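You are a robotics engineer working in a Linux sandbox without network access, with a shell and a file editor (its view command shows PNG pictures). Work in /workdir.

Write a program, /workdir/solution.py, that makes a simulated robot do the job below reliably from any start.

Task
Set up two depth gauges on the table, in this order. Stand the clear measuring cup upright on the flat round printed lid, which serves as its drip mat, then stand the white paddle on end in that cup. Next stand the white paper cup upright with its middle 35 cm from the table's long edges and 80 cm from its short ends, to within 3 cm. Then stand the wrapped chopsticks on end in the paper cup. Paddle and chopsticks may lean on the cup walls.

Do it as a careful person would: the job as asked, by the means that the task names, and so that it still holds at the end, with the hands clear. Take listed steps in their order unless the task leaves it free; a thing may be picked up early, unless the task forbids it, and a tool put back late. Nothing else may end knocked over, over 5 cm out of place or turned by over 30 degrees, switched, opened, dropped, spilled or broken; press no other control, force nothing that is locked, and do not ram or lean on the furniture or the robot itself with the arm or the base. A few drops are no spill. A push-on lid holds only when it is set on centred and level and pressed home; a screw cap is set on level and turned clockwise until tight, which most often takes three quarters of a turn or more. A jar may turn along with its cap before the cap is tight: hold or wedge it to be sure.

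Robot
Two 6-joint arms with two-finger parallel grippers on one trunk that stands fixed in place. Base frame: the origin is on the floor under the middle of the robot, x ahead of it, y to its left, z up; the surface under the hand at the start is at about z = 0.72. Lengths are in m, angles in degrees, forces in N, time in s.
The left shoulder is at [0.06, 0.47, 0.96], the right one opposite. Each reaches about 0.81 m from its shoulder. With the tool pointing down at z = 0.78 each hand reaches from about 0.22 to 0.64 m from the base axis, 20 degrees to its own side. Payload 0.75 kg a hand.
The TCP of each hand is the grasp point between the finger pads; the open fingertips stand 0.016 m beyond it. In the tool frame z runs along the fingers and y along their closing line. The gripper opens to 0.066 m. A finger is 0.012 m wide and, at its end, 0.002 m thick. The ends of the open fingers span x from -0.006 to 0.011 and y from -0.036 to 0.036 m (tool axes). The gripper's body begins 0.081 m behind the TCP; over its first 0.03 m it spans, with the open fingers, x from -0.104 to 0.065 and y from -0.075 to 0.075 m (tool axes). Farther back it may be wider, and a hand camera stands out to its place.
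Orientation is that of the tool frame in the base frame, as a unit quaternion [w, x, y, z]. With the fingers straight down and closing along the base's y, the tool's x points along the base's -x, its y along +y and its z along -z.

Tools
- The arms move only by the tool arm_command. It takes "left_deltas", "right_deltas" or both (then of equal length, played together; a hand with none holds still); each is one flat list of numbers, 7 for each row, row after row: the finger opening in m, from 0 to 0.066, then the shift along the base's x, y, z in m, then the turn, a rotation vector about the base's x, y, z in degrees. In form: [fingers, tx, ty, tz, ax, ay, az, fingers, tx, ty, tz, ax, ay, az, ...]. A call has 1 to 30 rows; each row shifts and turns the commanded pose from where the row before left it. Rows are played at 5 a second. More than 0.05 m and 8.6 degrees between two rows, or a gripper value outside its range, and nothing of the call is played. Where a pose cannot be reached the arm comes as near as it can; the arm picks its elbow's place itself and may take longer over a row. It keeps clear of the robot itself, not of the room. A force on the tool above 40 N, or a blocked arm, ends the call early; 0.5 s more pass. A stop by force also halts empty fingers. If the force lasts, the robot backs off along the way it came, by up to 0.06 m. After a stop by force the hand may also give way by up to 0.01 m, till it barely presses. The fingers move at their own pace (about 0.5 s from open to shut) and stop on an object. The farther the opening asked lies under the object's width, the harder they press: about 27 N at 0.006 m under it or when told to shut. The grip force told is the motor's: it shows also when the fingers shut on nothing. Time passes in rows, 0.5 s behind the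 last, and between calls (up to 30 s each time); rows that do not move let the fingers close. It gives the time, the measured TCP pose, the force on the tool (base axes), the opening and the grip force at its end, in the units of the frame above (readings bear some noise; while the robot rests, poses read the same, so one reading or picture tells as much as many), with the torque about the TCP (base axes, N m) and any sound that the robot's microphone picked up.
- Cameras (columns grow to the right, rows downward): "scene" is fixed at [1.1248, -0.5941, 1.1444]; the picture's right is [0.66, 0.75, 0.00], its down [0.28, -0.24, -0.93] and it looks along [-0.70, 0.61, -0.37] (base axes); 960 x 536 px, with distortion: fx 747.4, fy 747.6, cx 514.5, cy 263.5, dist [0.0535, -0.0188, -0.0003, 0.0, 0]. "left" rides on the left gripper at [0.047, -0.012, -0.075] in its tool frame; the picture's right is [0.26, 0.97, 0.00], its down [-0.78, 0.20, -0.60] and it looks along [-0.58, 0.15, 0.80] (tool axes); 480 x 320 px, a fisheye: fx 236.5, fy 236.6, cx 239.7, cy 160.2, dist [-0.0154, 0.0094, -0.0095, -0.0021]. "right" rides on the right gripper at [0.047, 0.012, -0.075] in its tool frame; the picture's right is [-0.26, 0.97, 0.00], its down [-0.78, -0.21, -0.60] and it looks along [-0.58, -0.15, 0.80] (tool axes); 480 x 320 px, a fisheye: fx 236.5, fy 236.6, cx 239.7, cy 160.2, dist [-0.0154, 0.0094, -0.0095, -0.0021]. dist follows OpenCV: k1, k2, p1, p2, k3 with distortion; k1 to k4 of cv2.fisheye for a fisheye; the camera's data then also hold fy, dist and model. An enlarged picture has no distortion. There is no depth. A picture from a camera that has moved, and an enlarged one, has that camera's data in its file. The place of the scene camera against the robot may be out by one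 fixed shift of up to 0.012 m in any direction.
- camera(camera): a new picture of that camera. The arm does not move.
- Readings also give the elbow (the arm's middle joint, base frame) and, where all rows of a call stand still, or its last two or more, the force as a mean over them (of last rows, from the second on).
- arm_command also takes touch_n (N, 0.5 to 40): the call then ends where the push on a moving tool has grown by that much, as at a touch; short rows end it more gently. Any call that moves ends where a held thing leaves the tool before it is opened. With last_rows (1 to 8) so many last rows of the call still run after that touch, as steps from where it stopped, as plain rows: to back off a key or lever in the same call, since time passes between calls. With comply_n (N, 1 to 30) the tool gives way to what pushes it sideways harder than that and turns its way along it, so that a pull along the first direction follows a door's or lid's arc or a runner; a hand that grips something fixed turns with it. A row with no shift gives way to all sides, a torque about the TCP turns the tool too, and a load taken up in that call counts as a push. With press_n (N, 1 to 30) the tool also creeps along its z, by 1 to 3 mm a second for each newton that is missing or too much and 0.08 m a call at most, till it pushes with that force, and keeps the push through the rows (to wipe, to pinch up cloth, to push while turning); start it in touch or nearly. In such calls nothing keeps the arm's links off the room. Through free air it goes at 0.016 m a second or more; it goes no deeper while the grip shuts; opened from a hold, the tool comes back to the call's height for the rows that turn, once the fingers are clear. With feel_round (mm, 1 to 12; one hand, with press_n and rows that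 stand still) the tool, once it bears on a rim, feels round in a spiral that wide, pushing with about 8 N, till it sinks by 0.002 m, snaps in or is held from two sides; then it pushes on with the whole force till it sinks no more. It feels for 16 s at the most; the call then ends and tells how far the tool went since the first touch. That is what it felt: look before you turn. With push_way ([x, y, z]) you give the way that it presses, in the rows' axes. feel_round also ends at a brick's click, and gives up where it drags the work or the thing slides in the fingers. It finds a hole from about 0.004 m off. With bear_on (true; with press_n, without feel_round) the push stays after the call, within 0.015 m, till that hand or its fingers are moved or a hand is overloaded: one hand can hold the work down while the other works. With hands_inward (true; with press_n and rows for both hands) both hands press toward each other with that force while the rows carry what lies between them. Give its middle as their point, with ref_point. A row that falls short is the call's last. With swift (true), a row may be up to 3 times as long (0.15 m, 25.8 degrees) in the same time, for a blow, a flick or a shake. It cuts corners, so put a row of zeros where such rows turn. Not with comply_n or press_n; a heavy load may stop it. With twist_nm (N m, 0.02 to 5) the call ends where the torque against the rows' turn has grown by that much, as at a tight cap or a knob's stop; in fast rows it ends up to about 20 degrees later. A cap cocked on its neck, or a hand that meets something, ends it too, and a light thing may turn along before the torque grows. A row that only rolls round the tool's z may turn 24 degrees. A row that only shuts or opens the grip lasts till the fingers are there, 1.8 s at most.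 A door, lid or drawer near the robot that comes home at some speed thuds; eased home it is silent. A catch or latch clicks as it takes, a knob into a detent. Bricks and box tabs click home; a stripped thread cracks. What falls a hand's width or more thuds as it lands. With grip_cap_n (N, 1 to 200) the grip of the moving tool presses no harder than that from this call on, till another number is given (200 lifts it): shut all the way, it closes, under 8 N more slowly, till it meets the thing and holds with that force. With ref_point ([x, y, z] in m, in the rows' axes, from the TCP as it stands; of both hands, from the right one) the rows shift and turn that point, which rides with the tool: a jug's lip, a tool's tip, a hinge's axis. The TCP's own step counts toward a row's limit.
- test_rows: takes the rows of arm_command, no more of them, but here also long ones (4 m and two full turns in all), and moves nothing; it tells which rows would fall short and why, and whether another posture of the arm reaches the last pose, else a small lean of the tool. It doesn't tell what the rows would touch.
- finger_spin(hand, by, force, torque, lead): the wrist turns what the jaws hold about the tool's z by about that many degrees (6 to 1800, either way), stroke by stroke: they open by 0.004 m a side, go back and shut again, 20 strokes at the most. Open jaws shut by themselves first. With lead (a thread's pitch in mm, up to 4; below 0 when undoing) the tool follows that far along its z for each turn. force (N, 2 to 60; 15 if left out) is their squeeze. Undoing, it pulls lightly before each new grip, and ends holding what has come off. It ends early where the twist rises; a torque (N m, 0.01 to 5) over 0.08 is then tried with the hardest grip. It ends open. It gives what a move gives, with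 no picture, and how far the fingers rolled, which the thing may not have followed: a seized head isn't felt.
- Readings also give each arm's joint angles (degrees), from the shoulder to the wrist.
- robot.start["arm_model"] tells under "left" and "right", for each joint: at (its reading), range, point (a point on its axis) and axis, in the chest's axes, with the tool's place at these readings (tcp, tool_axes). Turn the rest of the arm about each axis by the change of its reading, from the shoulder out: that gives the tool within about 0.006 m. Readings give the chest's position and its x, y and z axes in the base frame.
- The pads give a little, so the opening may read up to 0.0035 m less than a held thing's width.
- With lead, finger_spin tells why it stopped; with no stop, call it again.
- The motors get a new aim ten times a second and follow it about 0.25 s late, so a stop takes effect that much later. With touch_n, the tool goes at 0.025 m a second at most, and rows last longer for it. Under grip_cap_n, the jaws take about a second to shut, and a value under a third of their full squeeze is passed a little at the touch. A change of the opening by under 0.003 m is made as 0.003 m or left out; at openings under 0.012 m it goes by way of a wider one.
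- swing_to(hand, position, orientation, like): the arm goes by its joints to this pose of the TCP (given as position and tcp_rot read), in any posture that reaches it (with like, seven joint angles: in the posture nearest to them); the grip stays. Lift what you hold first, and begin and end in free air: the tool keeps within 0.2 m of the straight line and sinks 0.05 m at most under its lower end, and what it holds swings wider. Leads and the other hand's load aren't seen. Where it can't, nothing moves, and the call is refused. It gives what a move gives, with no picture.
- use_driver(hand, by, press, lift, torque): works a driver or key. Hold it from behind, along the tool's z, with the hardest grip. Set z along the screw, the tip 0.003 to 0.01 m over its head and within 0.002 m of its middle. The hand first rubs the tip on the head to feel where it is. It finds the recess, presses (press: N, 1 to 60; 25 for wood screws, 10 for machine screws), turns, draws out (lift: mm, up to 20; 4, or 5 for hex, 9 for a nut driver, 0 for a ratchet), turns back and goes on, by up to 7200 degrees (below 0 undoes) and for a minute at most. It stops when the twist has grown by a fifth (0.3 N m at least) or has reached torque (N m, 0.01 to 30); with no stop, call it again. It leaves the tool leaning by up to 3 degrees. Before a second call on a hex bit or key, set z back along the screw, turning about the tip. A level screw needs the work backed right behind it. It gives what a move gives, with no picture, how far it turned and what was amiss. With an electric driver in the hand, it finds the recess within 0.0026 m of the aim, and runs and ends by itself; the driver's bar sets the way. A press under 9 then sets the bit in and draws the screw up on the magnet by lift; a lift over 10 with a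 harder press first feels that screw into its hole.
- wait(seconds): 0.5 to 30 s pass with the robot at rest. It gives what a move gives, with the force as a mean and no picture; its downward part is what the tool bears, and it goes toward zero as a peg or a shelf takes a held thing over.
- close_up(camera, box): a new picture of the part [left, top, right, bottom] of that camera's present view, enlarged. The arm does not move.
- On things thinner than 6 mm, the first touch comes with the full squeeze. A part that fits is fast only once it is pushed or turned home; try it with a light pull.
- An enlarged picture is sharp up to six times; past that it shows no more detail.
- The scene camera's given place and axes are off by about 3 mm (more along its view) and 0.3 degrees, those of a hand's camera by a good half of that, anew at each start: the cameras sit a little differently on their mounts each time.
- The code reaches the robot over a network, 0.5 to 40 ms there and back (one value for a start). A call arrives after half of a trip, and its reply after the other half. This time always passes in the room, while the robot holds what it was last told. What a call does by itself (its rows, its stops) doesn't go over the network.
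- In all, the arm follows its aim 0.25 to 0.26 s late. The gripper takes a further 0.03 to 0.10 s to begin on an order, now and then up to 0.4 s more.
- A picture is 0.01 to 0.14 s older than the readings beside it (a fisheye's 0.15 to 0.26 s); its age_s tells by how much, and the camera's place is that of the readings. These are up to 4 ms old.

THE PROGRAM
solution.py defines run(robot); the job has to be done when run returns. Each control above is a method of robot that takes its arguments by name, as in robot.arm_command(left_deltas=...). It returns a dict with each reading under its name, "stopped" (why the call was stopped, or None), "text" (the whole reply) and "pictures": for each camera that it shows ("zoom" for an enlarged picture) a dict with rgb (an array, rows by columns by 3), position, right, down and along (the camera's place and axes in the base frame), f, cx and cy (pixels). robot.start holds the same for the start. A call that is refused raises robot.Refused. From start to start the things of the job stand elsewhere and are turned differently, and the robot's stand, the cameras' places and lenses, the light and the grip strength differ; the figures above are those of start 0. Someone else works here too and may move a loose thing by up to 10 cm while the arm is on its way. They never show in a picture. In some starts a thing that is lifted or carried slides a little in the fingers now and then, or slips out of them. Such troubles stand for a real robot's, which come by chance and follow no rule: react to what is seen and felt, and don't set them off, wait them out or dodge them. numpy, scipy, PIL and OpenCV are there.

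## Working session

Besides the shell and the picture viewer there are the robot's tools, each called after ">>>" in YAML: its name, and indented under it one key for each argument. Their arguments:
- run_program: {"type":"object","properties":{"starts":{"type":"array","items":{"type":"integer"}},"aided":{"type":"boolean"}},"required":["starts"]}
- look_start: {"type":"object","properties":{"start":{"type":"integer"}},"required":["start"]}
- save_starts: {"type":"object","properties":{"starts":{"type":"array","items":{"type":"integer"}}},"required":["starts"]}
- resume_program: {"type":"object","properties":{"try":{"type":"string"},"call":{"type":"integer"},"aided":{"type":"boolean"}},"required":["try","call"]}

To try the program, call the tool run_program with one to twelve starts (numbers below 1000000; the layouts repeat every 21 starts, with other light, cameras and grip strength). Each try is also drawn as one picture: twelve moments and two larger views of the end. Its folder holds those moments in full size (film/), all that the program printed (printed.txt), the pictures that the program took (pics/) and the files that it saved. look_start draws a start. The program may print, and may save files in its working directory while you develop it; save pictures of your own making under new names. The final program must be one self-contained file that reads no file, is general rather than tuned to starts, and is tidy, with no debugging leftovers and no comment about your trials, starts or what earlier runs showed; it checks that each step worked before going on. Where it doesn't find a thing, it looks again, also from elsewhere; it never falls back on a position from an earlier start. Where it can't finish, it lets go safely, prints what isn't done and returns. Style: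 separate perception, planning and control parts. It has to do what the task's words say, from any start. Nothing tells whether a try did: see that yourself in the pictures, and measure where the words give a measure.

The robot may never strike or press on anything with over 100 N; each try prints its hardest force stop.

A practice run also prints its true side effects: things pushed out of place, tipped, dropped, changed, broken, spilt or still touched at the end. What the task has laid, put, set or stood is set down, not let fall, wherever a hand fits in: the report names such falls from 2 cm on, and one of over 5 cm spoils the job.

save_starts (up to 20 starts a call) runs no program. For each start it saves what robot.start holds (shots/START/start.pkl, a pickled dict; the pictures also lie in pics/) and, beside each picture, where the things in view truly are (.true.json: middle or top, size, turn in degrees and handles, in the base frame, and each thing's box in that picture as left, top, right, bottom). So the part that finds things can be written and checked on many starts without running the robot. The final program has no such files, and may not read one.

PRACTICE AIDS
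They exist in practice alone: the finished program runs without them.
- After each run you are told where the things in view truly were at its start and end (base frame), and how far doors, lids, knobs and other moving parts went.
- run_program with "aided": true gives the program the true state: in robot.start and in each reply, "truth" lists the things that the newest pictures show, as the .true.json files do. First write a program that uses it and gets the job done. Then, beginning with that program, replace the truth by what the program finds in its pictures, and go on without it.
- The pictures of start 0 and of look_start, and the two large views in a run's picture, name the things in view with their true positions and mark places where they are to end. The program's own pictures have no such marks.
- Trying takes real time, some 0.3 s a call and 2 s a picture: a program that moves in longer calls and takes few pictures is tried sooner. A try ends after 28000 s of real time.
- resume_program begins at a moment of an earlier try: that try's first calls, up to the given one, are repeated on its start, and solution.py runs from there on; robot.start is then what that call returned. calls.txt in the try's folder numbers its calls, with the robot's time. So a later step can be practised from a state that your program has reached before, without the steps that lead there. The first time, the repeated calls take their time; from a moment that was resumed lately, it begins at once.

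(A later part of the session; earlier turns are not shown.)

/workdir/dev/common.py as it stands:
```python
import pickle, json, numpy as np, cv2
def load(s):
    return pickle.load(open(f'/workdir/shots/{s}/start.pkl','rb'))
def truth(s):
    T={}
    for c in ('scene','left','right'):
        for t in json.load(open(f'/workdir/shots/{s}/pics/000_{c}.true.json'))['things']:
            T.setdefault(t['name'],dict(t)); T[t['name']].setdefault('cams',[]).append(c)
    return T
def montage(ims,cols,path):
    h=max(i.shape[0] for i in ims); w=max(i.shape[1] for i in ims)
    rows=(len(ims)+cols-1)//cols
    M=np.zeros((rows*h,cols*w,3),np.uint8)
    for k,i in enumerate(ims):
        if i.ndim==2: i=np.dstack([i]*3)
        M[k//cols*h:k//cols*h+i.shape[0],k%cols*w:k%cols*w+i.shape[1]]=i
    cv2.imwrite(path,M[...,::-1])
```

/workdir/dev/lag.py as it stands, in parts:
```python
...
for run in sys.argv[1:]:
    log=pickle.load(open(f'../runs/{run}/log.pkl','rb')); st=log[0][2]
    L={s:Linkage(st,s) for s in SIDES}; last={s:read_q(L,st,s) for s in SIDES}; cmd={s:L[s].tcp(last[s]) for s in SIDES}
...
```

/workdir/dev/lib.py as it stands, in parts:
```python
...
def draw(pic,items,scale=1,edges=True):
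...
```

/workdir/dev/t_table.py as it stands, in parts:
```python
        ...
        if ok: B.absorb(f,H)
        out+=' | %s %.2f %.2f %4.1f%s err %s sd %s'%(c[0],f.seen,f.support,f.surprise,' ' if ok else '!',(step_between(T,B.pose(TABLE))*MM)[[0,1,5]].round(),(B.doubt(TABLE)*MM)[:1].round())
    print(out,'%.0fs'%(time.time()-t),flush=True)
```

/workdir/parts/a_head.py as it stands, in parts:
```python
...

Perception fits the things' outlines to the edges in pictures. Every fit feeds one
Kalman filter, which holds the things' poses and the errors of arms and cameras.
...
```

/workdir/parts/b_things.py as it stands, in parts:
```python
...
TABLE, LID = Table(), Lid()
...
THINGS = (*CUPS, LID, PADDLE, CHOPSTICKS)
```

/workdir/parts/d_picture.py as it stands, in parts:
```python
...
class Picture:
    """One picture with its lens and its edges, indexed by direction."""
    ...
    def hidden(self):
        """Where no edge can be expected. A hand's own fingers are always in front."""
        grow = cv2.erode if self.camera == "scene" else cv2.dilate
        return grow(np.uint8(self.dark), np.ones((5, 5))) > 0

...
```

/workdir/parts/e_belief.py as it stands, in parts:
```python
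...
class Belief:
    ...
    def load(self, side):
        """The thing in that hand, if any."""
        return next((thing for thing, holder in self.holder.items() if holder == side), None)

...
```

```bash
cd /workdir && grep -v " fit" runs/007_start0/trace.txt | awk '$1>120 && $1<470' | cut -c1-128 | grep -v "LOCATE\|PICK\|!!!\|FREE"
```

```text
 120.4 #75  move l to [0.595 0.307 0.796] q [-22 52 61 15 65 -82] off [0.1 0.1 -1.2] 0.5deg F [24 -10 -6] w 0.0659
 124.5 #78  move l to [0.595 0.307 0.756] q [-21 54 63 15 60 -82] off [-1.2 2.5 5.5] 0.5deg F [3 -2 5] w 0.0659
 125.8 #79  move l to [0.595 0.307 0.756] q [-22 56 61 15 61 -83] off [-0.3 0.0 -1.6] 0.6deg F [-15 7 5] w 0.0659
 129.1 #82  fingers l 0.044 -> 0.0442 0.1
 130.7 #83  move l to [0.595 0.308 0.739] q [-22 57 62 15 59 -83] off [0.3 -0.6 2.0] 0.4deg F [8 -4 7] w 0.0442
 132.0 #84  move l to [0.595 0.307 0.739] q [-22 57 61 16 59 -83] off [0.2 -0.8 2.1] 0.5deg F [-21 6 8] w 0.0442
 133.3 #85  move l to [0.595 0.307 0.739] q [-22 57 61 16 59 -83] off [0.3 -0.6 2.0] 0.3deg F [-21 7 10] w 0.0442
 134.7 #86  move l to [0.595 0.307 0.738] q [-22 57 61 15 59 -83] off [0.4 -0.5 3.0] 0.2deg F [-19 5 13] w 0.0442
 136.0 #87  move l to [0.595 0.307 0.738] q [-22 57 61 15 59 -83] off [0.9 -0.9 2.8] 0.0deg F [-14 4 14] w 0.0442
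 137.3 #88  move l to [0.595 0.307 0.737] q [-22 57 61 15 59 -83] off [1.0 -0.8 2.9] 0.1deg F [1 -4 20] w 0.0442
 138.7 #89  move l to [0.595 0.307 0.737] q [-22 57 61 15 59 -83] off [1.5 -1.0 3.0] 0.4deg F [6 -6 22] w 0.0454
 140.0 #90  move l to [0.595 0.307 0.737] q [-22 57 61 15 59 -83] off [0.8 -0.8 2.8] 0.5deg F [-20 4 22] w 0.0445
 141.3 #91  fingers l 0 -> 0.017 26.5
 143.5 #92  move l to [0.596 0.307 0.770] q [-21 56 62 15 61 -83] off [-9.1 5.0 -25.5] 2.2deg F [14 -6 -9] w 0.0170
 143.5 #94 PLACE
 150.3 #95  move l to [0.329 0.007 0.770] q [-60 43 83 7 42 -34] off [5.6 6.3 2.7] 1.9deg F [10 -17 -8] w 0.0170
 154.9 #98  move l to [0.328 0.006 0.755] q [-62 46 81 12 42 -40] off [1.6 -0.2 4.1] 0.5deg F [-6 15 4] w 0.0170
 156.2 #99  move l to [0.328 0.006 0.755] q [-63 46 81 11 41 -39] off [-1.8 -1.0 0.1] 0.5deg F [-5 9 5] w 0.0170
 160.5 #102  move l to [0.329 0.006 0.739] q [-62 48 80 12 40 -40] off [1.4 2.5 -1.1] 0.3deg F [-8 15 7] w 0.0170
 161.8 #103  move l to [0.329 0.006 0.739] q [-62 48 80 12 40 -40] off [0.6 0.9 -1.1] 0.2deg F [-7 16 5] w 0.0170
 164.0 #104  fingers l 0.044 -> 0.0438 0.1
 166.5 #105  move l to [0.330 0.007 0.798] q [-63 42 79 10 47 -38] off [-2.9 -2.4 -4.1] 0.6deg F [-1 1 -8] w 0.0438
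 167.8 #106  fingers l 0.066 -> 0.0659 0.0
 167.8 #109 PLAN right paddle -> measuring cup  hold [-0.083 0.000 0.017] z [-0.15 0.08 -0.99] skew [0 0 0] 0.0s
 177.6 #110  move l to [0.329 0.549 1.029] q [16 -15 109 -3 84 18] off [3.2 -7.8 15.4] 1.9deg F [11 2 3] w 0.0659
 183.9 #111  move r to [0.416 -0.043 0.797] q [48 53 59 8 69 -108] off [-3.1 -4.3 -7.5] 2.0deg F [-14 -16 4] w 0.0659
 188.2 #114  move r to [0.415 -0.043 0.756] q [49 56 59 6 63 -107] off [0.2 -0.9 -0.3] 0.3deg F [3 3 4] w 0.0659
 191.8 #117  fingers r 0.044 -> 0.0438 0.1
 193.3 #118  move r to [0.415 -0.043 0.740] q [49 58 59 6 62 -107] off [-0.5 1.3 0.5] 0.2deg F [-14 -16 6] w 0.0438
 194.7 #119  move r to [0.415 -0.043 0.737] q [49 58 59 7 62 -108] off [-0.3 0.3 0.5] 0.4deg F [10 13 8] w 0.0442
 196.0 #120  move r to [0.415 -0.043 0.734] q [49 58 59 7 61 -107] off [0.1 0.9 3.0] 0.3deg F [-18 -20 10] w 0.0448
 197.5 #121  fingers r 0 -> 0.017 27.1
 199.4 #122  move r to [0.416 -0.042 0.767] q [49 56 59 6 64 -107] off [-3.2 -2.9 -12.7] 1.2deg F [10 12 -10] w 0.0170
 199.4 #124 PLACE
 206.2 #125  move r to [0.538 -0.224 1.036] q [48 35 61 -64 88 -85] off [8.4 8.0 4.2] 2.5deg F [-11 -10 -2] w 0.0170
 211.2 #128  move r to [0.536 -0.222 1.020] q [48 35 64 -60 86 -82] off [0.6 1.4 -0.4] 0.2deg F [17 20 -0] w 0.0170
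 212.5 #129  move r to [0.536 -0.222 1.020] q [48 34 65 -60 86 -81] off [-1.0 -1.0 -0.4] 0.4deg F [16 20 0] w 0.0170
 218.4 #133  move r to [0.535 -0.222 0.920] q [48 37 79 -62 75 -66] off [-1.4 -4.8 6.1] 1.2deg F [0 2 4] w 0.0170
 219.7 #134  move r to [0.535 -0.222 0.920] q [48 39 77 -62 75 -68] off [-0.9 -0.4 0.4] 0.6deg F [-11 -14 3] w 0.0170
 221.1 #135  fingers r 0.044 -> 0.0438 0.1
 224.6 #136  move r to [0.534 -0.222 1.035] q [48 33 65 -60 85 -83] off [2.8 4.0 -6.7] 0.4deg F [2 2 -8] w 0.0438
 225.9 #137  fingers r 0.066 -> 0.0659 0.0
 225.9 #140 DO_STEP
 225.9 #141 PLAN right paper cup -> table  hold [-0.011 0.042 0.097] z [-0.01 -0.11 -0.99] skew [0 -0 -0] 0.2s
 233.5 #142  move l to [0.330 0.550 1.030] q [17 -13 111 -1 82 19] off [0.9 1.3 -4.2] 0.9deg F [-3 -1 1] w 0.0659
 239.2 #143  move r to [0.282 -0.232 0.876] q [53 5 118 -7 61 60] off [-2.7 -3.9 15.0] 3.1deg F [8 10 -3] w 0.0659
 243.9 #146  move r to [0.281 -0.232 0.853] q [53 9 122 -8 52 60] off [0.1 -0.6 0.2] 0.2deg F [1 1 7] w 0.0659
 248.1 #149  fingers r 0.028 -> 0.0278 0.0
 249.8 #150  move r to [0.281 -0.232 0.818] q [54 14 123 -9 45 61] off [-1.6 -0.0 0.8] 0.4deg F [2 1 6] w 0.0278
 251.1 #151  move r to [0.281 -0.232 0.818] q [54 14 123 -9 45 60] off [-1.3 0.9 -0.9] 0.3deg F [-7 -8 4] w 0.0278
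 252.7 #152  move r to [0.281 -0.232 0.818] q [53 14 123 -8 46 60] off [-0.7 -0.4 0.7] 0.7deg F [0 1 -10] w 0.0278
 254.0 #153  fingers r 0 -> 0.0019 27.2
 255.7 #154  move r to [0.281 -0.232 0.850] q [53 10 121 -8 51 59] off [1.2 0.9 -1.5] 0.2deg F [-1 1 -11] w 0.0019
 255.7 #156 PLACE
 263.7 #157  move r to [0.463 -0.057 0.847] q [49 50 53 -7 71 -64] off [-0.6 -1.9 -9.5] 3.2deg F [-10 -10 3] w 0.0019
 268.0 #160  move r to [0.462 -0.059 0.833] q [49 49 58 -8 65 -66] off [-0.6 0.3 -4.8] 0.2deg F [19 21 -5] w 0.0019
 269.3 #161  move r to [0.462 -0.059 0.833] q [49 49 58 -8 66 -66] off [0.5 -0.1 -1.0] 0.5deg F [-0 1 -9] w 0.0019
 273.3 #164  move r to [0.462 -0.057 0.818] q [50 49 58 -9 65 -63] off [0.8 0.7 6.5] 0.6deg F [-3 -5 4] w 0.0019
 274.6 #165  move r to [0.462 -0.057 0.818] q [49 49 59 -8 64 -63] off [0.5 0.5 2.0] 0.9deg F [2 4 5] w 0.0019
 276.0 #166  fingers r 0.028 -> 0.0278 0.0
 278.7 #167  move r to [0.462 -0.058 0.878] q [49 47 52 -8 74 -64] off [0.8 1.7 -5.1] 1.2deg F [0 2 -8] w 0.0278
 280.0 #168  fingers r 0.066 -> 0.0659 0.0
 280.0 #173 DO_STEP
 280.0 #176 PLAN left chopsticks -> paper cup  hold [-0.078 0.000 0.017] z [-0.16 0.05 -0.98] skew [0 0 0] 0.0s
 291.9 #177  move r to [0.330 -0.550 1.029] q [-14 -17 112 -5 82 -15] off [3.5 2.3 13.7] 1.9deg F [13 -2 5] w 0.0659
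 299.6 #179  move l to [0.369 0.088 0.796] q [-48 47 71 -8 74 154] off [-3.8 4.0 -6.0] 2.9deg F [-13 15 3] w 0.0659
 303.6 #183  move l to [0.368 0.088 0.756] q [-48 49 74 -7 65 153] off [-1.0 1.6 -0.6] 0.6deg F [1 -1 5] w 0.0659
 304.9 #184  move l to [0.368 0.088 0.756] q [-48 49 74 -8 65 152] off [-1.3 0.4 -0.5] 0.5deg F [-11 11 3] w 0.0659
 308.6 #188  fingers l 0.044 -> 0.0438 0.0
 310.1 #189  move l to [0.368 0.088 0.739] q [-48 51 73 -8 64 153] off [1.0 0.6 1.3] 0.5deg F [-13 12 5] w 0.0438
 311.4 #190  move l to [0.368 0.088 0.739] q [-48 51 74 -8 63 152] off [1.6 -0.6 1.0] 0.8deg F [-7 10 4] w 0.0438
 312.8 #191  move l to [0.368 0.088 0.739] q [-49 51 73 -8 64 152] off [-1.0 -0.6 0.4] 0.2deg F [-10 13 5] w 0.0438
 314.1 #192  move l to [0.368 0.088 0.737] q [-48 51 73 -8 64 153] off [-1.1 -0.6 3.1] 0.4deg F [-12 13 10] w 0.0442
 315.4 #193  move l to [0.368 0.088 0.737] q [-48 51 73 -8 64 152] off [-0.9 -0.9 2.9] 0.5deg F [-18 20 16] w 0.0448
 316.8 #194  move l to [0.368 0.088 0.737] q [-48 51 73 -8 64 152] off [-0.8 -1.0 2.9] 0.5deg F [-0 -2 21] w 0.0448
 318.1 #195  move l to [0.368 0.088 0.736] q [-49 51 73 -8 64 152] off [-0.9 -1.1 2.8] 0.2deg F [-6 3 24] w 0.0448
 319.4 #196  move l to [0.368 0.088 0.736] q [-49 51 73 -8 64 152] off [-0.9 -1.3 3.1] 0.2deg F [-4 2 28] w 0.0451
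 320.2 #197 PRINT Setback: the left arm stopped: stopped in row 1 (left hand): the force on the tool passed its limit at 52 N (t
 321.7 #198  fingers l 0.03 -> 0.0307 1.1
 324.3 #199  move l to [0.371 0.091 0.799] q [-48 45 72 -7 72 151] off [-1.0 -0.3 -3.3] 1.0deg F [-2 -0 -8] w 0.0304
 325.6 #200  fingers l 0.066 -> 0.0659 0.1
 325.6 #203 PLAN left chopsticks -> paper cup  hold [-0.078 0.000 0.017] z [-0.17 0.05 -0.98] skew [0 0 0] 0.0s
 329.5 #204  move r to [0.330 -0.550 1.030] q [-16 -18 114 -4 80 -18] off [0.9 0.5 2.4] 0.7deg F [5 1 6] w 0.0659
 331.2 #205  move l to [0.369 0.089 0.796] q [-48 45 74 -8 69 152] off [-1.8 0.3 -3.8] 0.5deg F [13 -17 -6] w 0.0659
 335.7 #209  move l to [0.369 0.089 0.756] q [-48 48 75 -7 65 152] off [-0.0 1.6 3.2] 0.5deg F [-6 7 5] w 0.0659
 337.0 #210  move l to [0.369 0.089 0.756] q [-48 49 74 -8 65 153] off [-0.4 0.4 -1.9] 0.4deg F [-13 14 4] w 0.0659
 340.6 #214  fingers l 0.044 -> 0.0442 0.1
 342.1 #215  move l to [0.369 0.089 0.739] q [-48 51 74 -8 63 152] off [0.6 -0.4 1.1] 0.7deg F [4 -3 5] w 0.0442
 343.4 #216  move l to [0.369 0.089 0.739] q [-48 51 74 -8 63 153] off [-0.9 -0.4 0.2] 0.5deg F [-9 9 5] w 0.0442
 344.8 #217  move l to [0.369 0.089 0.736] q [-48 51 74 -8 63 152] off [-0.6 -0.6 2.8] 0.5deg F [-10 11 9] w 0.0442
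 346.1 #218  move l to [0.369 0.089 0.736] q [-48 51 74 -8 63 152] off [-0.5 -0.7 3.0] 0.3deg F [-14 16 13] w 0.0445
 347.4 #219  fingers l 0 -> 0.0109 26.6
 349.4 #220  move l to [0.372 0.092 0.769] q [-48 48 74 -8 67 152] off [-3.5 0.4 -8.0] 0.9deg F [14 -16 -8] w 0.0109
 349.4 #223 PLACE
 356.5 #224  move l to [0.532 -0.083 1.029] q [-52 54 28 12 45 170] off [5.0 -7.2 -7.8] 1.7deg F [-10 12 -0] w 0.0109
 356.5 #226 PRINT Setback: the left hand does not reach there
 356.5 #226 PLACE
 364.6 #227  move l to [0.408 0.148 0.770] q [-39 40 85 -12 60 88] off [-6.0 2.8 11.0] 2.9deg F [-14 10 3] w 0.0109
 369.6 #230  move l to [0.407 0.151 0.755] q [-38 40 92 -15 45 92] off [1.2 0.5 -0.1] 0.3deg F [13 -11 -7] w 0.0109
 374.8 #233  move l to [0.412 0.151 0.738] q [-37 49 79 -14 62 88] off [-0.6 1.1 0.7] 0.4deg F [-15 11 5] w 0.0109
 376.9 #234  fingers l 0.044 -> 0.0416 0.2
 379.5 #235  move l to [0.407 0.154 0.802] q [-37 42 78 -13 69 87] off [4.3 -0.7 -7.6] 0.6deg F [-1 -0 -8] w 0.0438
 380.8 #236  fingers l 0.066 -> 0.0659 0.1
 380.8 #243 PLAN left chopsticks -> paper cup  hold [-0.080 0.000 0.017] z [-0.16 -0.29 -0.94] skew [0 0 0] 0.0s
 389.0 #244  move r to [0.330 -0.550 1.030] q [-16 -18 114 -4 80 -17] off [-0.8 -0.6 -0.9] 0.6deg F [7 -1 5] w 0.0659
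 391.3 #245  move l to [0.407 0.155 0.796] q [-34 35 93 -27 51 102] off [2.6 -1.0 2.7] 0.8deg F [14 -10 -7] w 0.0659
 396.8 #248  move l to [0.408 0.156 0.756] q [-33 40 94 -29 47 107] off [-1.6 0.8 0.3] 0.4deg F [-9 7 5] w 0.0659
 398.1 #249  move l to [0.408 0.156 0.756] q [-34 40 94 -28 47 105] off [-1.6 1.2 -0.0] 0.6deg F [-13 9 4] w 0.0659
 402.4 #252  fingers l 0.044 -> 0.0438 0.0
 403.9 #253  move l to [0.408 0.155 0.739] q [-34 43 93 -29 45 107] off [0.2 -1.2 0.2] 0.2deg F [-9 8 8] w 0.0442
 405.3 #254  move l to [0.408 0.155 0.736] q [-34 43 93 -30 45 107] off [0.6 -1.2 3.0] 0.5deg F [8 -3 10] w 0.0445
 406.6 #255  move l to [0.408 0.155 0.736] q [-34 43 93 -30 45 107] off [0.6 -1.3 3.0] 0.6deg F [-14 10 13] w 0.0445
 407.9 #256  move l to [0.408 0.155 0.736] q [-34 43 93 -30 45 106] off [1.1 -1.5 3.0] 0.7deg F [-16 9 17] w 0.0451
 409.3 #257  move l to [0.408 0.155 0.736] q [-34 42 93 -29 45 106] off [1.0 -1.6 3.0] 0.5deg F [-12 8 19] w 0.0448
 410.6 #258  move l to [0.408 0.155 0.736] q [-34 43 93 -30 45 107] off [0.6 -1.3 3.0] 0.4deg F [-11 7 18] w 0.0442
 412.0 #259  fingers l 0 -> 0.0109 26.5
 413.9 #260  move l to [0.407 0.155 0.769] q [-34 41 93 -27 48 105] off [-1.6 3.4 -16.2] 1.4deg F [11 -8 -9] w 0.0109
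 413.9 #262 PLACE
 423.4 #263  move l to [0.430 -0.036 1.016] q [-69 43 77 111 66 62] off [5.6 -6.1 -3.0] 3.4deg F [1 -4 4] w 0.0109
 428.8 #266  move l to [0.431 -0.040 1.004] q [-71 51 65 103 77 60] off [0.5 2.4 -0.1] 0.6deg F [-7 19 3] w 0.0109
 430.1 #267  move l to [0.431 -0.040 1.004] q [-71 51 64 102 77 61] off [0.4 -0.0 -0.7] 0.3deg F [-7 21 4] w 0.0109
 430.1 #269 PRINT Setback: the left hand does not reach there
 430.1 #269 PLACE
 439.3 #270  move l to [0.365 0.183 0.767] q [-35 42 87 -20 72 90] off [-3.9 1.3 9.1] 2.3deg F [1 -1 5] w 0.0109
 444.1 #273  move l to [0.365 0.183 0.754] q [-32 42 93 -27 62 100] off [-0.1 1.6 -1.1] 0.4deg F [13 -9 -8] w 0.0109
 445.4 #274  move l to [0.365 0.183 0.753] q [-33 42 93 -27 62 100] off [-0.7 -0.7 -0.3] 0.4deg F [14 -8 -8] w 0.0109
 450.2 #277  move l to [0.361 0.185 0.738] q [-34 40 98 -25 52 104] off [0.3 -0.5 1.2] 0.2deg F [14 -8 -9] w 0.0109
 451.7 #278  move l to [0.361 0.186 0.738] q [-34 40 99 -26 52 105] off [0.1 -0.4 1.1] 0.8deg F [8 -3 10] w 0.0109
 453.9 #279  fingers l 0.044 -> 0.041 0.0
 456.4 #280  move l to [0.356 0.188 0.802] q [-34 32 99 -23 59 101] off [3.8 -0.6 -6.6] 1.6deg F [-0 -1 -9] w 0.0438
 457.8 #281  fingers l 0.066 -> 0.0659 0.2
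 457.8 #284 PLAN left chopsticks -> paper cup  hold [-0.080 0.000 0.017] z [-0.17 -0.29 -0.94] skew [0 0 0] 0.0s
 462.4 #285  move r to [0.330 -0.550 1.030] q [-15 -18 114 -4 80 -17] off [1.6 1.0 0.8] 0.3deg F [-6 -0 -8] w 0.0659
 464.4 #286  move l to [0.358 0.186 0.797] q [-34 28 109 -29 45 110] off [-3.5 -0.2 -6.2] 0.8deg F [7 -5 -1] w 0.0659
 467.6 #289  move l to [0.358 0.186 0.757] q [-34 32 109 -32 40 114] off [2.2 -1.9 6.0] 0.9deg F [-7 4 5] w 0.0659
 468.9 #290  move l to [0.358 0.186 0.757] q [-34 33 109 -32 40 113] off [-0.1 1.1 -0.5] 0.5deg F [-11 8 5] w 0.0659
```

```bash
cd /workdir && awk '$1>345 && $1<456' runs/007_start0/trace.txt | grep "chopst" | cut -c1-170; echo; awk '$1>140 && $1<226' runs/007_start0/trace.txt | grep "paddle" | cut -c1-170; echo;  grep -v " fit" runs/007_start6/trace.txt | awk '$1>275 && $1<325' | cut -c1-128 | grep -v "LOCATE\|PICK\|!!!\|FREE"; tail -3 runs/007_start*/trace.txt
```

```text
 349.4 #221    fit319 lw chopst seen 0.92 sup 0.54 sur 5 tint 1.00 [-3 5 -23 0 13 3]
 349.4 #222    fit320 lz chopst seen 0.92 sup 0.57 sur 6 tint 1.00 [2 5 -18 2 7 3]
 349.4 #223    fit325 sw chopst seen 0.44 sup 0.85 sur 5 tint 0.00 [1 -1 -4 10 -1 -1] OK at [0.294 0.114 0.744] yaw 164 elev 1.1 err [0.2 3.8 -0.9] tilt 8.2/1
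 356.5 #225    fit331 lw chopst seen 0.59 sup 0.78 sur 0 tint 1.00 [2 0 -2 -2 2 -0] OK at [0.528 -0.074 0.940] yaw 129 elev -65.9 err [3.9 0.6 -4.7] tilt 65.9/65
 356.5 #226    fit336 sw chopst seen 0.96 sup 0.93 sur 1 tint 1.00 [-3 1 2 -3 -2 1] LOOSE OK at [0.527 -0.075 0.945] yaw 131 elev -64.3 err [3.0 -0.0 -0.4] tilt 64.3/65
 364.6 #228    fit342 lw chopst seen 0.46 sup 0.88 sur 1 tint 1.00 [3 -2 -0 -1 1 -1] OK at [0.360 0.085 0.761] yaw -121 elev -3.6 err [-1.9 2.1 -1.3] tilt 4.2/7
 364.6 #229    fit347 sw chopst seen 0.57 sup 0.76 sur 4 tint 0.67 [-3 0 -1 -7 -2 1] OK at [0.361 0.088 0.760] yaw -121 elev -2.1 err [-0.9 4.5 -2.3] tilt 7.8/7
 369.6 #231    fit353 lw chopst seen 0.46 sup 0.88 sur 1 tint 1.00 [-0 -0 0 2 1 -0] OK at [0.369 0.083 0.737] yaw -120 elev -0.8 err [-1.1 4.4 -2.3] tilt 1.2/1
 369.6 #232    fit358 sw chopst seen 0.53 sup 0.79 sur 6 tint 0.08 [3 -0 3 11 -1 -0] LOOSE OK at [0.367 0.082 0.739] yaw -121 elev 0.4 err [-3.1 2.6 0.3] tilt 11.9/1
 380.8 #237    fit364 lw chopst seen 1.00 sup 0.85 sur 3 tint 1.00 [-3 1 -3 0 1 1] OK at [0.370 0.086 0.722] yaw -119 elev -1.5 err [-0.1 3.7 -0.1] tilt 1.5/0
 380.8 #238    fit369 sw chopst seen 0.34 sup 0.90 sur 0 tint 0.75 [3 1 -0 0 -0 -2] OK at [0.369 0.084 0.721] yaw -119 elev -0.6 err [-0.8 2.4 -0.7] tilt 0.6/0
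 380.8 #241    fit376 sw chopst seen 0.35 sup 0.88 sur 0 tint 0.50 [0 -0 -0 0 -0 -0] OK at [0.369 0.084 0.721] yaw -119 elev -0.5 err [-0.9 2.4 -0.7] tilt 0.6/0
 380.8 #242    fit381 lw chopst seen 1.00 sup 0.85 sur 0 tint 1.00 [-0 0 -0 -0 0 0] OK at [0.369 0.084 0.721] yaw -119 elev -0.5 err [-0.9 2.4 -0.7] tilt 0.5/0
 380.8 #243 PLAN left chopsticks -> paper cup  hold [-0.080 0.000 0.017] z [-0.16 -0.29 -0.94] skew [0 0 0] 0.0s
 391.3 #246    fit389 lw chopst seen 1.00 sup 0.85 sur 1 tint 1.00 [0 1 1 0 -0 0] OK at [0.368 0.086 0.721] yaw -119 elev -0.6 err [-1.6 3.5 -1.4] tilt 0.6/0
 391.3 #247    fit394 sw chopst seen 0.55 sup 0.91 sur 0 tint 0.42 [-0 -1 -0 0 -0 -0] OK at [0.369 0.085 0.721] yaw -119 elev -0.5 err [-1.2 3.2 -1.1] tilt 0.5/0
 398.1 #250    fit400 lw chopst seen 1.00 sup 0.83 sur 0 tint 1.00 [1 1 -0 0 0 0] OK at [0.369 0.085 0.721] yaw -119 elev -0.4 err [-1.1 3.0 -1.0] tilt 0.5/0
 398.1 #251    fit405 sw chopst seen 0.55 sup 0.84 sur 0 tint 0.67 [-0 -0 -0 0 -0 -0] OK at [0.369 0.085 0.721] yaw -119 elev -0.4 err [-1.1 3.0 -1.0] tilt 0.5/0
 413.9 #261    fit411 lw chopst seen 0.86 sup 0.72 sur 5 tint 1.00 [18 5 -18 1 12 4] OK at [0.360 0.071 0.719] yaw -116 elev -13.0 err [-6.0 -15.8 -17.2] tilt 13.0/1
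 413.9 #262    fit416 sw chopst seen 0.52 sup 0.77 sur 19 tint 0.33 [-23 1 14 -2 -14 0] LOOSE OK at [0.371 0.088 0.738] yaw -116 elev 1.1 err [3.8 0.8 1.0] tilt 1.4/1
 423.4 #264    fit422 lw chopst seen 0.44 sup 0.83 sur 6 tint 1.00 [2 -7 -3 1 1 -5] OK at [0.485 -0.045 0.948] yaw 2 elev -63.9 err [3.1 2.9 -0.5] tilt 115.3/114
 423.4 #265    fit427 sw chopst seen 1.00 sup 0.96 sur 6 tint 1.00 [-0 1 6 11 -2 1] LOOSE OK at [0.480 -0.045 0.946] yaw 1 elev -65.6 err [-1.9 3.2 -2.7] tilt 112.1/114
 430.1 #268    fit433 lw chopst seen 0.57 sup 0.79 sur 1 tint 1.00 [-0 -2 -5 -3 2 -1] OK at [0.481 -0.044 0.939] yaw -7 elev -63.4 err [2.1 3.5 -0.1] tilt 116.6/115
 430.1 #269    fit438 sw chopst seen 0.91 sup 0.98 sur 6 tint 1.00 [2 1 6 12 -3 0] LOOSE OK at [0.478 -0.044 0.935] yaw -7 elev -66.4 err [-1.1 3.0 -4.1] tilt 113.1/115
 439.3 #271    fit442 lw chopst seen 0.66 sup 0.83 sur 2 tint 1.00 [-3 -3 -8 -4 5 -2] OK at [0.314 0.121 0.752] yaw -121 elev -6.8 err [-1.6 4.8 -0.5] tilt 8.8/23
 439.3 #272    fit447 sw chopst seen 0.76 sup 0.71 sur 1 tint 0.58 [-1 -0 -1 -2 -1 -0] OK at [0.315 0.121 0.752] yaw -122 elev -5.9 err [-1.1 5.2 -1.5] tilt 8.9/23
 445.4 #275    fit453 lw chopst seen 0.87 sup 0.73 sur 6 tint 1.00 [20 2 -17 -1 12 1] LOOSE OK at [0.311 0.098 0.722] yaw -119 elev -11.9 err [-9.2 -12.3 -16.9] tilt 12.2
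 445.4 #276    fit458 sw chopst seen 0.50 sup 0.80 sur 21 tint 0.33 [-22 1 13 -5 -14 1] LOOSE OK at [0.326 0.110 0.741] yaw -116 elev 2.9 err [6.0 0.2 2.4] tilt 7.7/16

 143.5 #93    fit102 lw paddle seen 0.65 sup 0.95 sur 1 tint 1.00 [1 0 -3 -1 0 0] OK at [0.594 0.323 0.728] yaw -124 elev 0.4 err [-1.9 5.4 0.3] tilt 2.5/2
 143.5 #94    fit107 sw paddle seen 0.97 sup 0.86 sur 0 tint 0.92 [-1 -0 -1 1 -0 0] OK at [0.594 0.324 0.727] yaw -124 elev 0.4 err [-1.8 5.9 -0.6] tilt 1.6/2
 150.3 #96    fit112 lw paddle seen 0.66 sup 0.93 sur 0 tint 1.00 [-1 -0 -0 -1 0 0] OK at [0.346 0.008 0.758] yaw 150 elev 1.2 err [0.1 4.9 -2.3] tilt 1.6/2
 150.3 #97    fit117 sw paddle seen 0.94 sup 0.74 sur 1 tint 0.92 [0 -1 1 1 -0 -1] OK at [0.345 0.009 0.758] yaw 149 elev 1.2 err [-0.7 6.1 -1.9] tilt 2.4/2
 156.2 #100    fit122 lw paddle seen 0.65 sup 0.91 sur 0 tint 1.00 [-0 0 -0 -1 0 0] OK at [0.338 -0.002 0.739] yaw 150 elev -0.0 err [0.1 5.9 -2.3] tilt 0.1/0
 156.2 #101    fit127 sw paddle seen 0.95 sup 0.70 sur 1 tint 0.92 [2 -1 1 0 -0 -0] OK at [0.337 -0.001 0.739] yaw 150 elev 0.1 err [-0.8 7.0 -1.8] tilt 0.5/0
 167.8 #107    fit132 lw paddle seen 0.73 sup 0.97 sur 0 tint 1.00 [-5 1 0 -0 0 0] OK at [0.345 -0.002 0.723] yaw 150 elev -0.3 err [3.0 3.5 -1.0] tilt 0.3/0
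 167.8 #108    fit137 sw paddle seen 1.00 sup 0.95 sur 0 tint 1.00 [4 -1 0 0 -0 -1] OK at [0.344 -0.002 0.724] yaw 150 elev -0.1 err [2.4 4.3 -0.3] tilt 0.2/0
 167.8 #109    fit141 sw paddle seen 1.00 sup 0.94 sur 0 tint 1.00 [1 -0 -0 0 0 -0] OK at [0.344 -0.001 0.724] yaw 150 elev -0.2 err [2.2 4.5 -0.2] tilt 0.2/0
 167.8 #109 PLAN right paddle -> measuring cup  hold [-0.083 0.000 0.017] z [-0.15 0.08 -0.99] skew [0 0 0] 0.0s
 183.9 #112    fit145 rw paddle seen 1.00 sup 0.94 sur 1 tint 1.00 [5 1 -1 -0 -0 0] OK at [0.343 -0.001 0.724] yaw 150 elev -0.1 err [1.4 4.8 -0.4] tilt 0.1/0
 183.9 #113    fit150 sw paddle seen 0.97 sup 0.87 sur 0 tint 0.75 [1 0 -0 0 -0 0] OK at [0.343 -0.001 0.724] yaw 150 elev -0.1 err [1.3 4.8 -0.3] tilt 0.1/0
 188.2 #115    fit153 rw paddle seen 0.98 sup 0.95 sur 1 tint 1.00 [-1 1 -0 -0 -0 0] OK at [0.343 -0.001 0.724] yaw 150 elev -0.1 err [1.3 4.8 -0.3] tilt 0.2/0
 188.2 #116    fit158 sw paddle seen 0.87 sup 0.83 sur 0 tint 0.83 [1 -0 -0 -0 0 0] OK at [0.343 -0.001 0.724] yaw 150 elev -0.1 err [1.2 4.8 -0.3] tilt 0.2/0
 199.4 #123    fit161 rw paddle seen 0.68 sup 0.86 sur 1 tint 1.00 [3 -0 -2 -2 -1 0] OK at [0.339 -0.002 0.739] yaw 150 elev 0.3 err [-1.4 5.7 -2.5] tilt 1.2/1
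 199.4 #124    fit166 sw paddle seen 0.70 sup 0.72 sur 1 tint 0.33 [2 -1 0 3 0 -1] OK at [0.339 -0.002 0.740] yaw 150 elev 0.2 err [-1.0 6.3 -1.6] tilt 0.9/1
 206.2 #126    fit171 rw paddle seen 0.69 sup 0.79 sur 1 tint 1.00 [-2 -0 -6 -0 3 0] OK at [0.536 -0.214 0.954] yaw 138 elev -72.7 err [1.1 5.1 -2.0] tilt 72.8/75
 206.2 #127    fit176 sw paddle seen 1.00 sup 0.90 sur 1 tint 1.00 [0 1 -1 2 0 0] OK at [0.535 -0.215 0.954] yaw 139 elev -72.9 err [0.5 4.4 -2.3] tilt 73.0/75
 212.5 #131    fit182 rw paddle seen 0.66 sup 0.76 sur 0 tint 1.00 [2 -0 -3 0 2 -0] OK at [0.528 -0.215 0.933] yaw 133 elev -71.8 err [4.4 2.0 -4.7] tilt 71.8/72
 212.5 #132    fit187 sw paddle seen 1.00 sup 0.89 sur 0 tint 1.00 [-1 1 3 2 -2 0] LOOSE OK at [0.527 -0.214 0.936] yaw 133 elev -69.9 err [2.7 3.3 -2.5] tilt 70.0/72
 225.9 #138    fit192 rw paddle seen 0.39 sup 0.94 sur 2 tint 1.00 [6 -4 -13 2 -8 2] OK at [0.534 -0.218 0.828] yaw 137 elev -61.6 err [3.4 2.7 3.8] tilt 61.9/58
 225.9 #139    fit197 sw paddle seen 0.30 sup 0.81 sur 1 tint 1.00 [2 -2 -5 -5 -4 -0] OK at [0.535 -0.219 0.822] yaw 137 elev -58.0 err [4.2 1.8 -2.0] tilt 58.1/58
 225.9 #140    fit201 sw paddle seen 0.31 sup 0.87 sur 0 tint 1.00 [1 -0 1 -3 0 -1] OK at [0.535 -0.219 0.822] yaw 137 elev -58.0 err [4.0 1.8 -1.9] tilt 58.0/58
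 225.9 #141    fit206 sw paddle seen 0.31 sup 0.83 sur 0 tint 1.00 [1 -0 1 0 -0 -0] OK at [0.535 -0.219 0.822] yaw 137 elev -57.7 err [3.8 2.0 -1.7] tilt 57.8/58

 275.9 #165  fingers r 0.066 -> 0.0657 0.1
 275.9 #168 DO_STEP
 275.9 #169 PLAN left chopsticks -> paper cup  hold [-0.075 0.000 0.016] z [0.00 -0.00 -1.00] skew [0 0 0] 0.0s
 285.5 #170  move r to [0.329 -0.550 1.032] q [-18 -14 107 4 89 -17] off [2.3 1.7 12.2] 2.1deg F [12 -3 2] w 0.0657
 289.5 #171  move l to [0.286 0.285 0.793] q [-37 12 134 -5 36 21] off [-4.2 3.1 1.3] 0.3deg F [3 -1 8] w 0.0659
 293.8 #174  move l to [0.288 0.280 0.754] q [-38 22 132 -4 29 20] off [0.8 0.8 -0.7] 0.2deg F [-7 6 8] w 0.0659
 297.0 #177  fingers l 0.044 -> 0.0439 0.1
 298.6 #178  move l to [0.288 0.281 0.737] q [-39 24 132 -5 26 20] off [-2.1 -1.0 2.8] 0.1deg F [4 -2 22] w 0.0435
 299.9 #179  move l to [0.288 0.281 0.737] q [-38 24 132 -5 26 20] off [-1.8 -1.2 2.7] 0.5deg F [-18 13 28] w 0.0431
 301.1 #180 PRINT Setback: the left arm stopped: stopped in row 4 (left hand): the force on the tool passed its limit at 40 N (t
 302.4 #181  fingers l 0.03 -> 0.03 0.0
 304.7 #182  move l to [0.287 0.280 0.800] q [-38 13 132 -5 38 19] off [-0.9 0.2 -1.8] 0.6deg F [-0 2 -11] w 0.0300
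 306.0 #183  fingers l 0.066 -> 0.0659 0.1
 306.0 #184 PLAN left chopsticks -> paper cup  hold [-0.075 0.000 0.016] z [0.00 -0.00 -1.00] skew [0 0 0] 0.0s
 308.8 #185  move r to [0.330 -0.550 1.030] q [-17 -13 110 2 85 -16] off [3.1 0.5 -2.3] 0.5deg F [12 -5 5] w 0.0657
 310.5 #186  move l to [0.287 0.281 0.794] q [-38 13 132 -5 37 21] off [-0.0 -1.0 0.4] 0.8deg F [2 -3 7] w 0.0659
 314.7 #189  move l to [0.287 0.281 0.754] q [-38 21 132 -4 28 20] off [0.8 1.0 -1.5] 0.3deg F [-4 2 7] w 0.0659
 316.2 #190  move l to [0.287 0.282 0.754] q [-38 21 132 -5 29 21] off [-0.1 0.9 1.8] 0.3deg F [-2 2 -11] w 0.0659
 319.6 #193  fingers l 0.044 -> 0.0441 0.0
 321.3 #194  move l to [0.287 0.282 0.737] q [-38 24 132 -5 26 20] off [-0.9 0.8 3.3] 0.2deg F [-10 10 29] w 0.0441
 322.5 #195 PRINT Setback: the left arm stopped: stopped in row 4 (left hand): the force on the tool passed its limit at 40 N (t
 323.8 #196  fingers l 0.03 -> 0.03 0.6tail: option used in invalid context -- 3
```

```bash
cd /workdir/dev && cat > vf.py <<'E'
# view fits: vf.py run i j k ... ; red = expected, green = fitted; prefix e to show edges
from lib import *
import sys
BY={t.name:t for t in (TABLE,*THINGS)}
def open_run(run):
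    d=glob.glob(f'/workdir/runs/{run}')[0]
    return pickle.load(open(d+'/log.pkl','rb')),pickle.load(open(d+'/fits.pkl','rb'))
def pic_of(log,f):
    d=dict(list(log[f['n']][2]['pictures'].values())[0]); d['rgb']=cv2.imdecode(d['rgb'],1); return Picture(f['cam'],d,f['finest'])
def fitsize(p,W=640,H=430): return min(W/p.size[0],H/p.size[1])
if __name__=='__main__':
    ims=[]
    for a in sys.argv[1:]:
        if 'start' in a: log,F=open_run(a); continue
        f=F[int(a.lstrip('er'))]; p=pic_of(log,f); th=BY[f['thing']]
        im=draw(p,[] if a[0] in 'er' else [(th,f['expected'],(255,0,0)),(th,f['pose'],(0,200,0))],fitsize(p),edges=a[0]=='e')
        cv2.putText(im,'%s %.2f %.2f'%(a,f['seen'],f['support']),(5,20),0,.6,(255,0,255),2); ims.append(im)
    montage(ims,3,'a.png')
E
for r in ../runs/007_start*; do tail -n 3 $r/trace.txt; done; python3 vf.py 007_start0 r319 e319 319 r320 411 422 161 171 192
```

```text
 593.3 #384 left offset [-0.4 0.7 -0.8 1.7 0.9 -2.5] base [-0.5 -0.6 2.5] mount [1.4 -0.8 -4.5 -0.1 -0.1 -0.1]
 593.3 #384 right offset [-0.5 -0.6 -0.6 3.8 4.1 1.0] base [18.5 -5.9 -3.3] mount [0.5 1.2 0.1 -0.1 -0.0 -0.0]
 593.3 #384 scene [-0.1 7.2 7.2 0.2 0.2 -0.4] cpu 171
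 462.2 #289 left offset [-1.3 0.2 0.6 4.5 -2.7 2.5] base [-2.5 0.4 5.9] mount [-1.6 -1.0 -1.8 0.1 -0.0 0.0]
 462.2 #289 right offset [0.8 -0.2 -0.9 -2.1 -1.0 0.1] base [-0.3 -2.2 -5.0] mount [-0.5 0.6 -0.2 0.0 -0.0 -0.0]
 462.2 #289 scene [-2.1 10.1 -2.4 0.3 -0.0 0.1] cpu 151
```

View /workdir/dev/a.png

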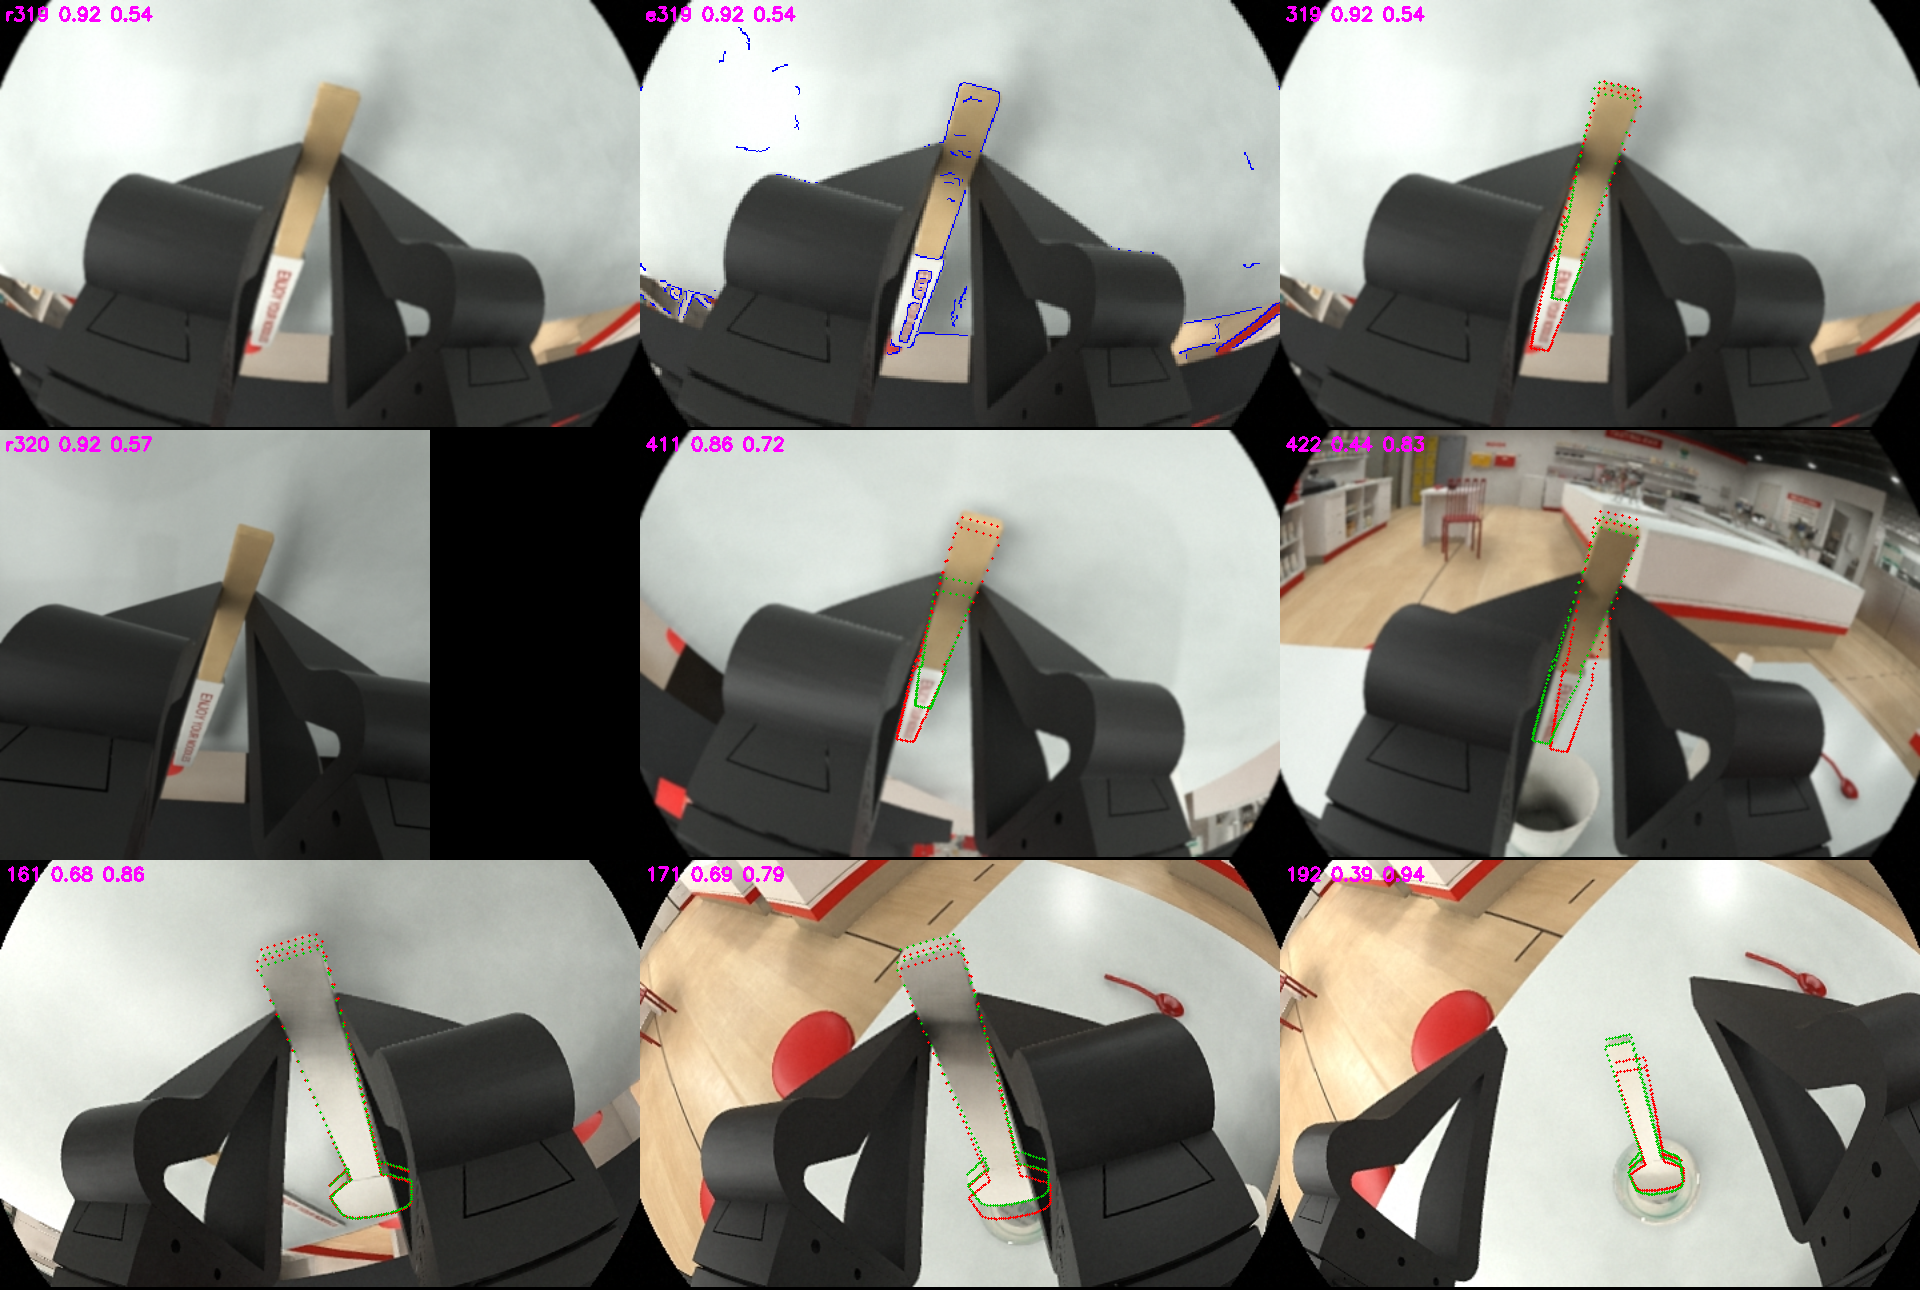

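```bash
cd /workdir/dev && grep -n "rw paper\|rz paper\|rw lid" ../runs/007_start0/trace.txt | cut -c1-110 | sed -n 1,22p; python3 vf.py 007_start0 r19 e19 19 r6 e6 6 r8 e8 8 r7 e7 7
```

```text
58:  62.2 #36    fit34 rw lid    seen 0.23 sup 0.96 sur 1 tint 0.54 [4 5 0 -0 0 -0]
69:  67.3 #41    fit43 rw lid    seen 0.21 sup 1.00 sur 0 tint 0.42 [-0 2 0 -0 0 -0]
82:  78.3 #49    fit51 rw lid    seen 0.19 sup 0.91 sur 0 tint 0.25 [0 1 -0 0 0 -0]
263: 206.2 #126    fit168 rw paper  seen 0.10 sup 0.91 sur 0 tint 0.00 [2 -4 0 0 0 0]
264: 206.2 #126    fit169 rw lid    seen 0.12 sup 0.93 sur 1 tint 0.04 [1 5 0 0 0 -0]
275: 212.5 #130    fit178 rw paper  seen 0.15 sup 1.00 sur 0 tint 0.00 [2 -4 0 -0 0 0]
276: 212.5 #130    fit179 rw lid    seen 0.07 sup 0.89 sur 0 tint 0.00 [-0 3 0 0 0 -0]
291: 225.9 #138    fit189 rw paper  seen 0.00 sup 0.00 sur 0 tint 0.00 [0 0 0 0 0 0]
293: 225.9 #138    fit191 rw lid    seen 0.27 sup 0.97 sur 0 tint 0.21 [-4 -1 -0 -0 0 0]
319: 239.2 #144    fit210 rw lid    seen 0.35 sup 0.85 sur 0 tint 0.29 [4 -0 0 0 0 -0] OK at [0.503 -0.188 0.7
321: 239.2 #144    fit212 rw paper  seen 0.96 sup 0.97 sur 5 tint 0.00 [-2 0 2 -0 0 -0] OK at [0.277 -0.275 0.
330: 243.9 #147    fit220 rw lid    seen 0.40 sup 0.87 sur 0 tint 0.46 [0 0 -0 0 0 -0] OK at [0.503 -0.188 0.7
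332: 243.9 #147    fit222 rw paper  seen 0.93 sup 0.93 sur 1 tint 0.00 [-0 0 -0 -0 -0 0] OK at [0.277 -0.275 0
346: 255.7 #155    fit230 rw lid    seen 0.00 sup 0.00 sur 0 tint 0.00 [0 0 0 0 0 0]
348: 255.7 #155    fit232 rw paper  seen 0.66 sup 0.91 sur 3 tint 0.00 [-3 -1 -0 -0 -3 -6] OK at [0.272 -0.273
358: 263.7 #158    fit240 rw paper  seen 0.66 sup 1.00 sur 1 tint 0.00 [-1 1 0 -0 0 -2] OK at [0.502 -0.052 0.
368: 269.3 #162    fit248 rw paper  seen 0.66 sup 0.99 sur 0 tint 0.00 [0 0 0 -0 -0 -1] OK at [0.504 -0.048 0.
381: 280.0 #169    fit256 rw paper  seen 0.95 sup 0.99 sur 1 tint 0.00 [-1 -0 0 -0 1 -0] OK at [0.504 -0.047 0
```

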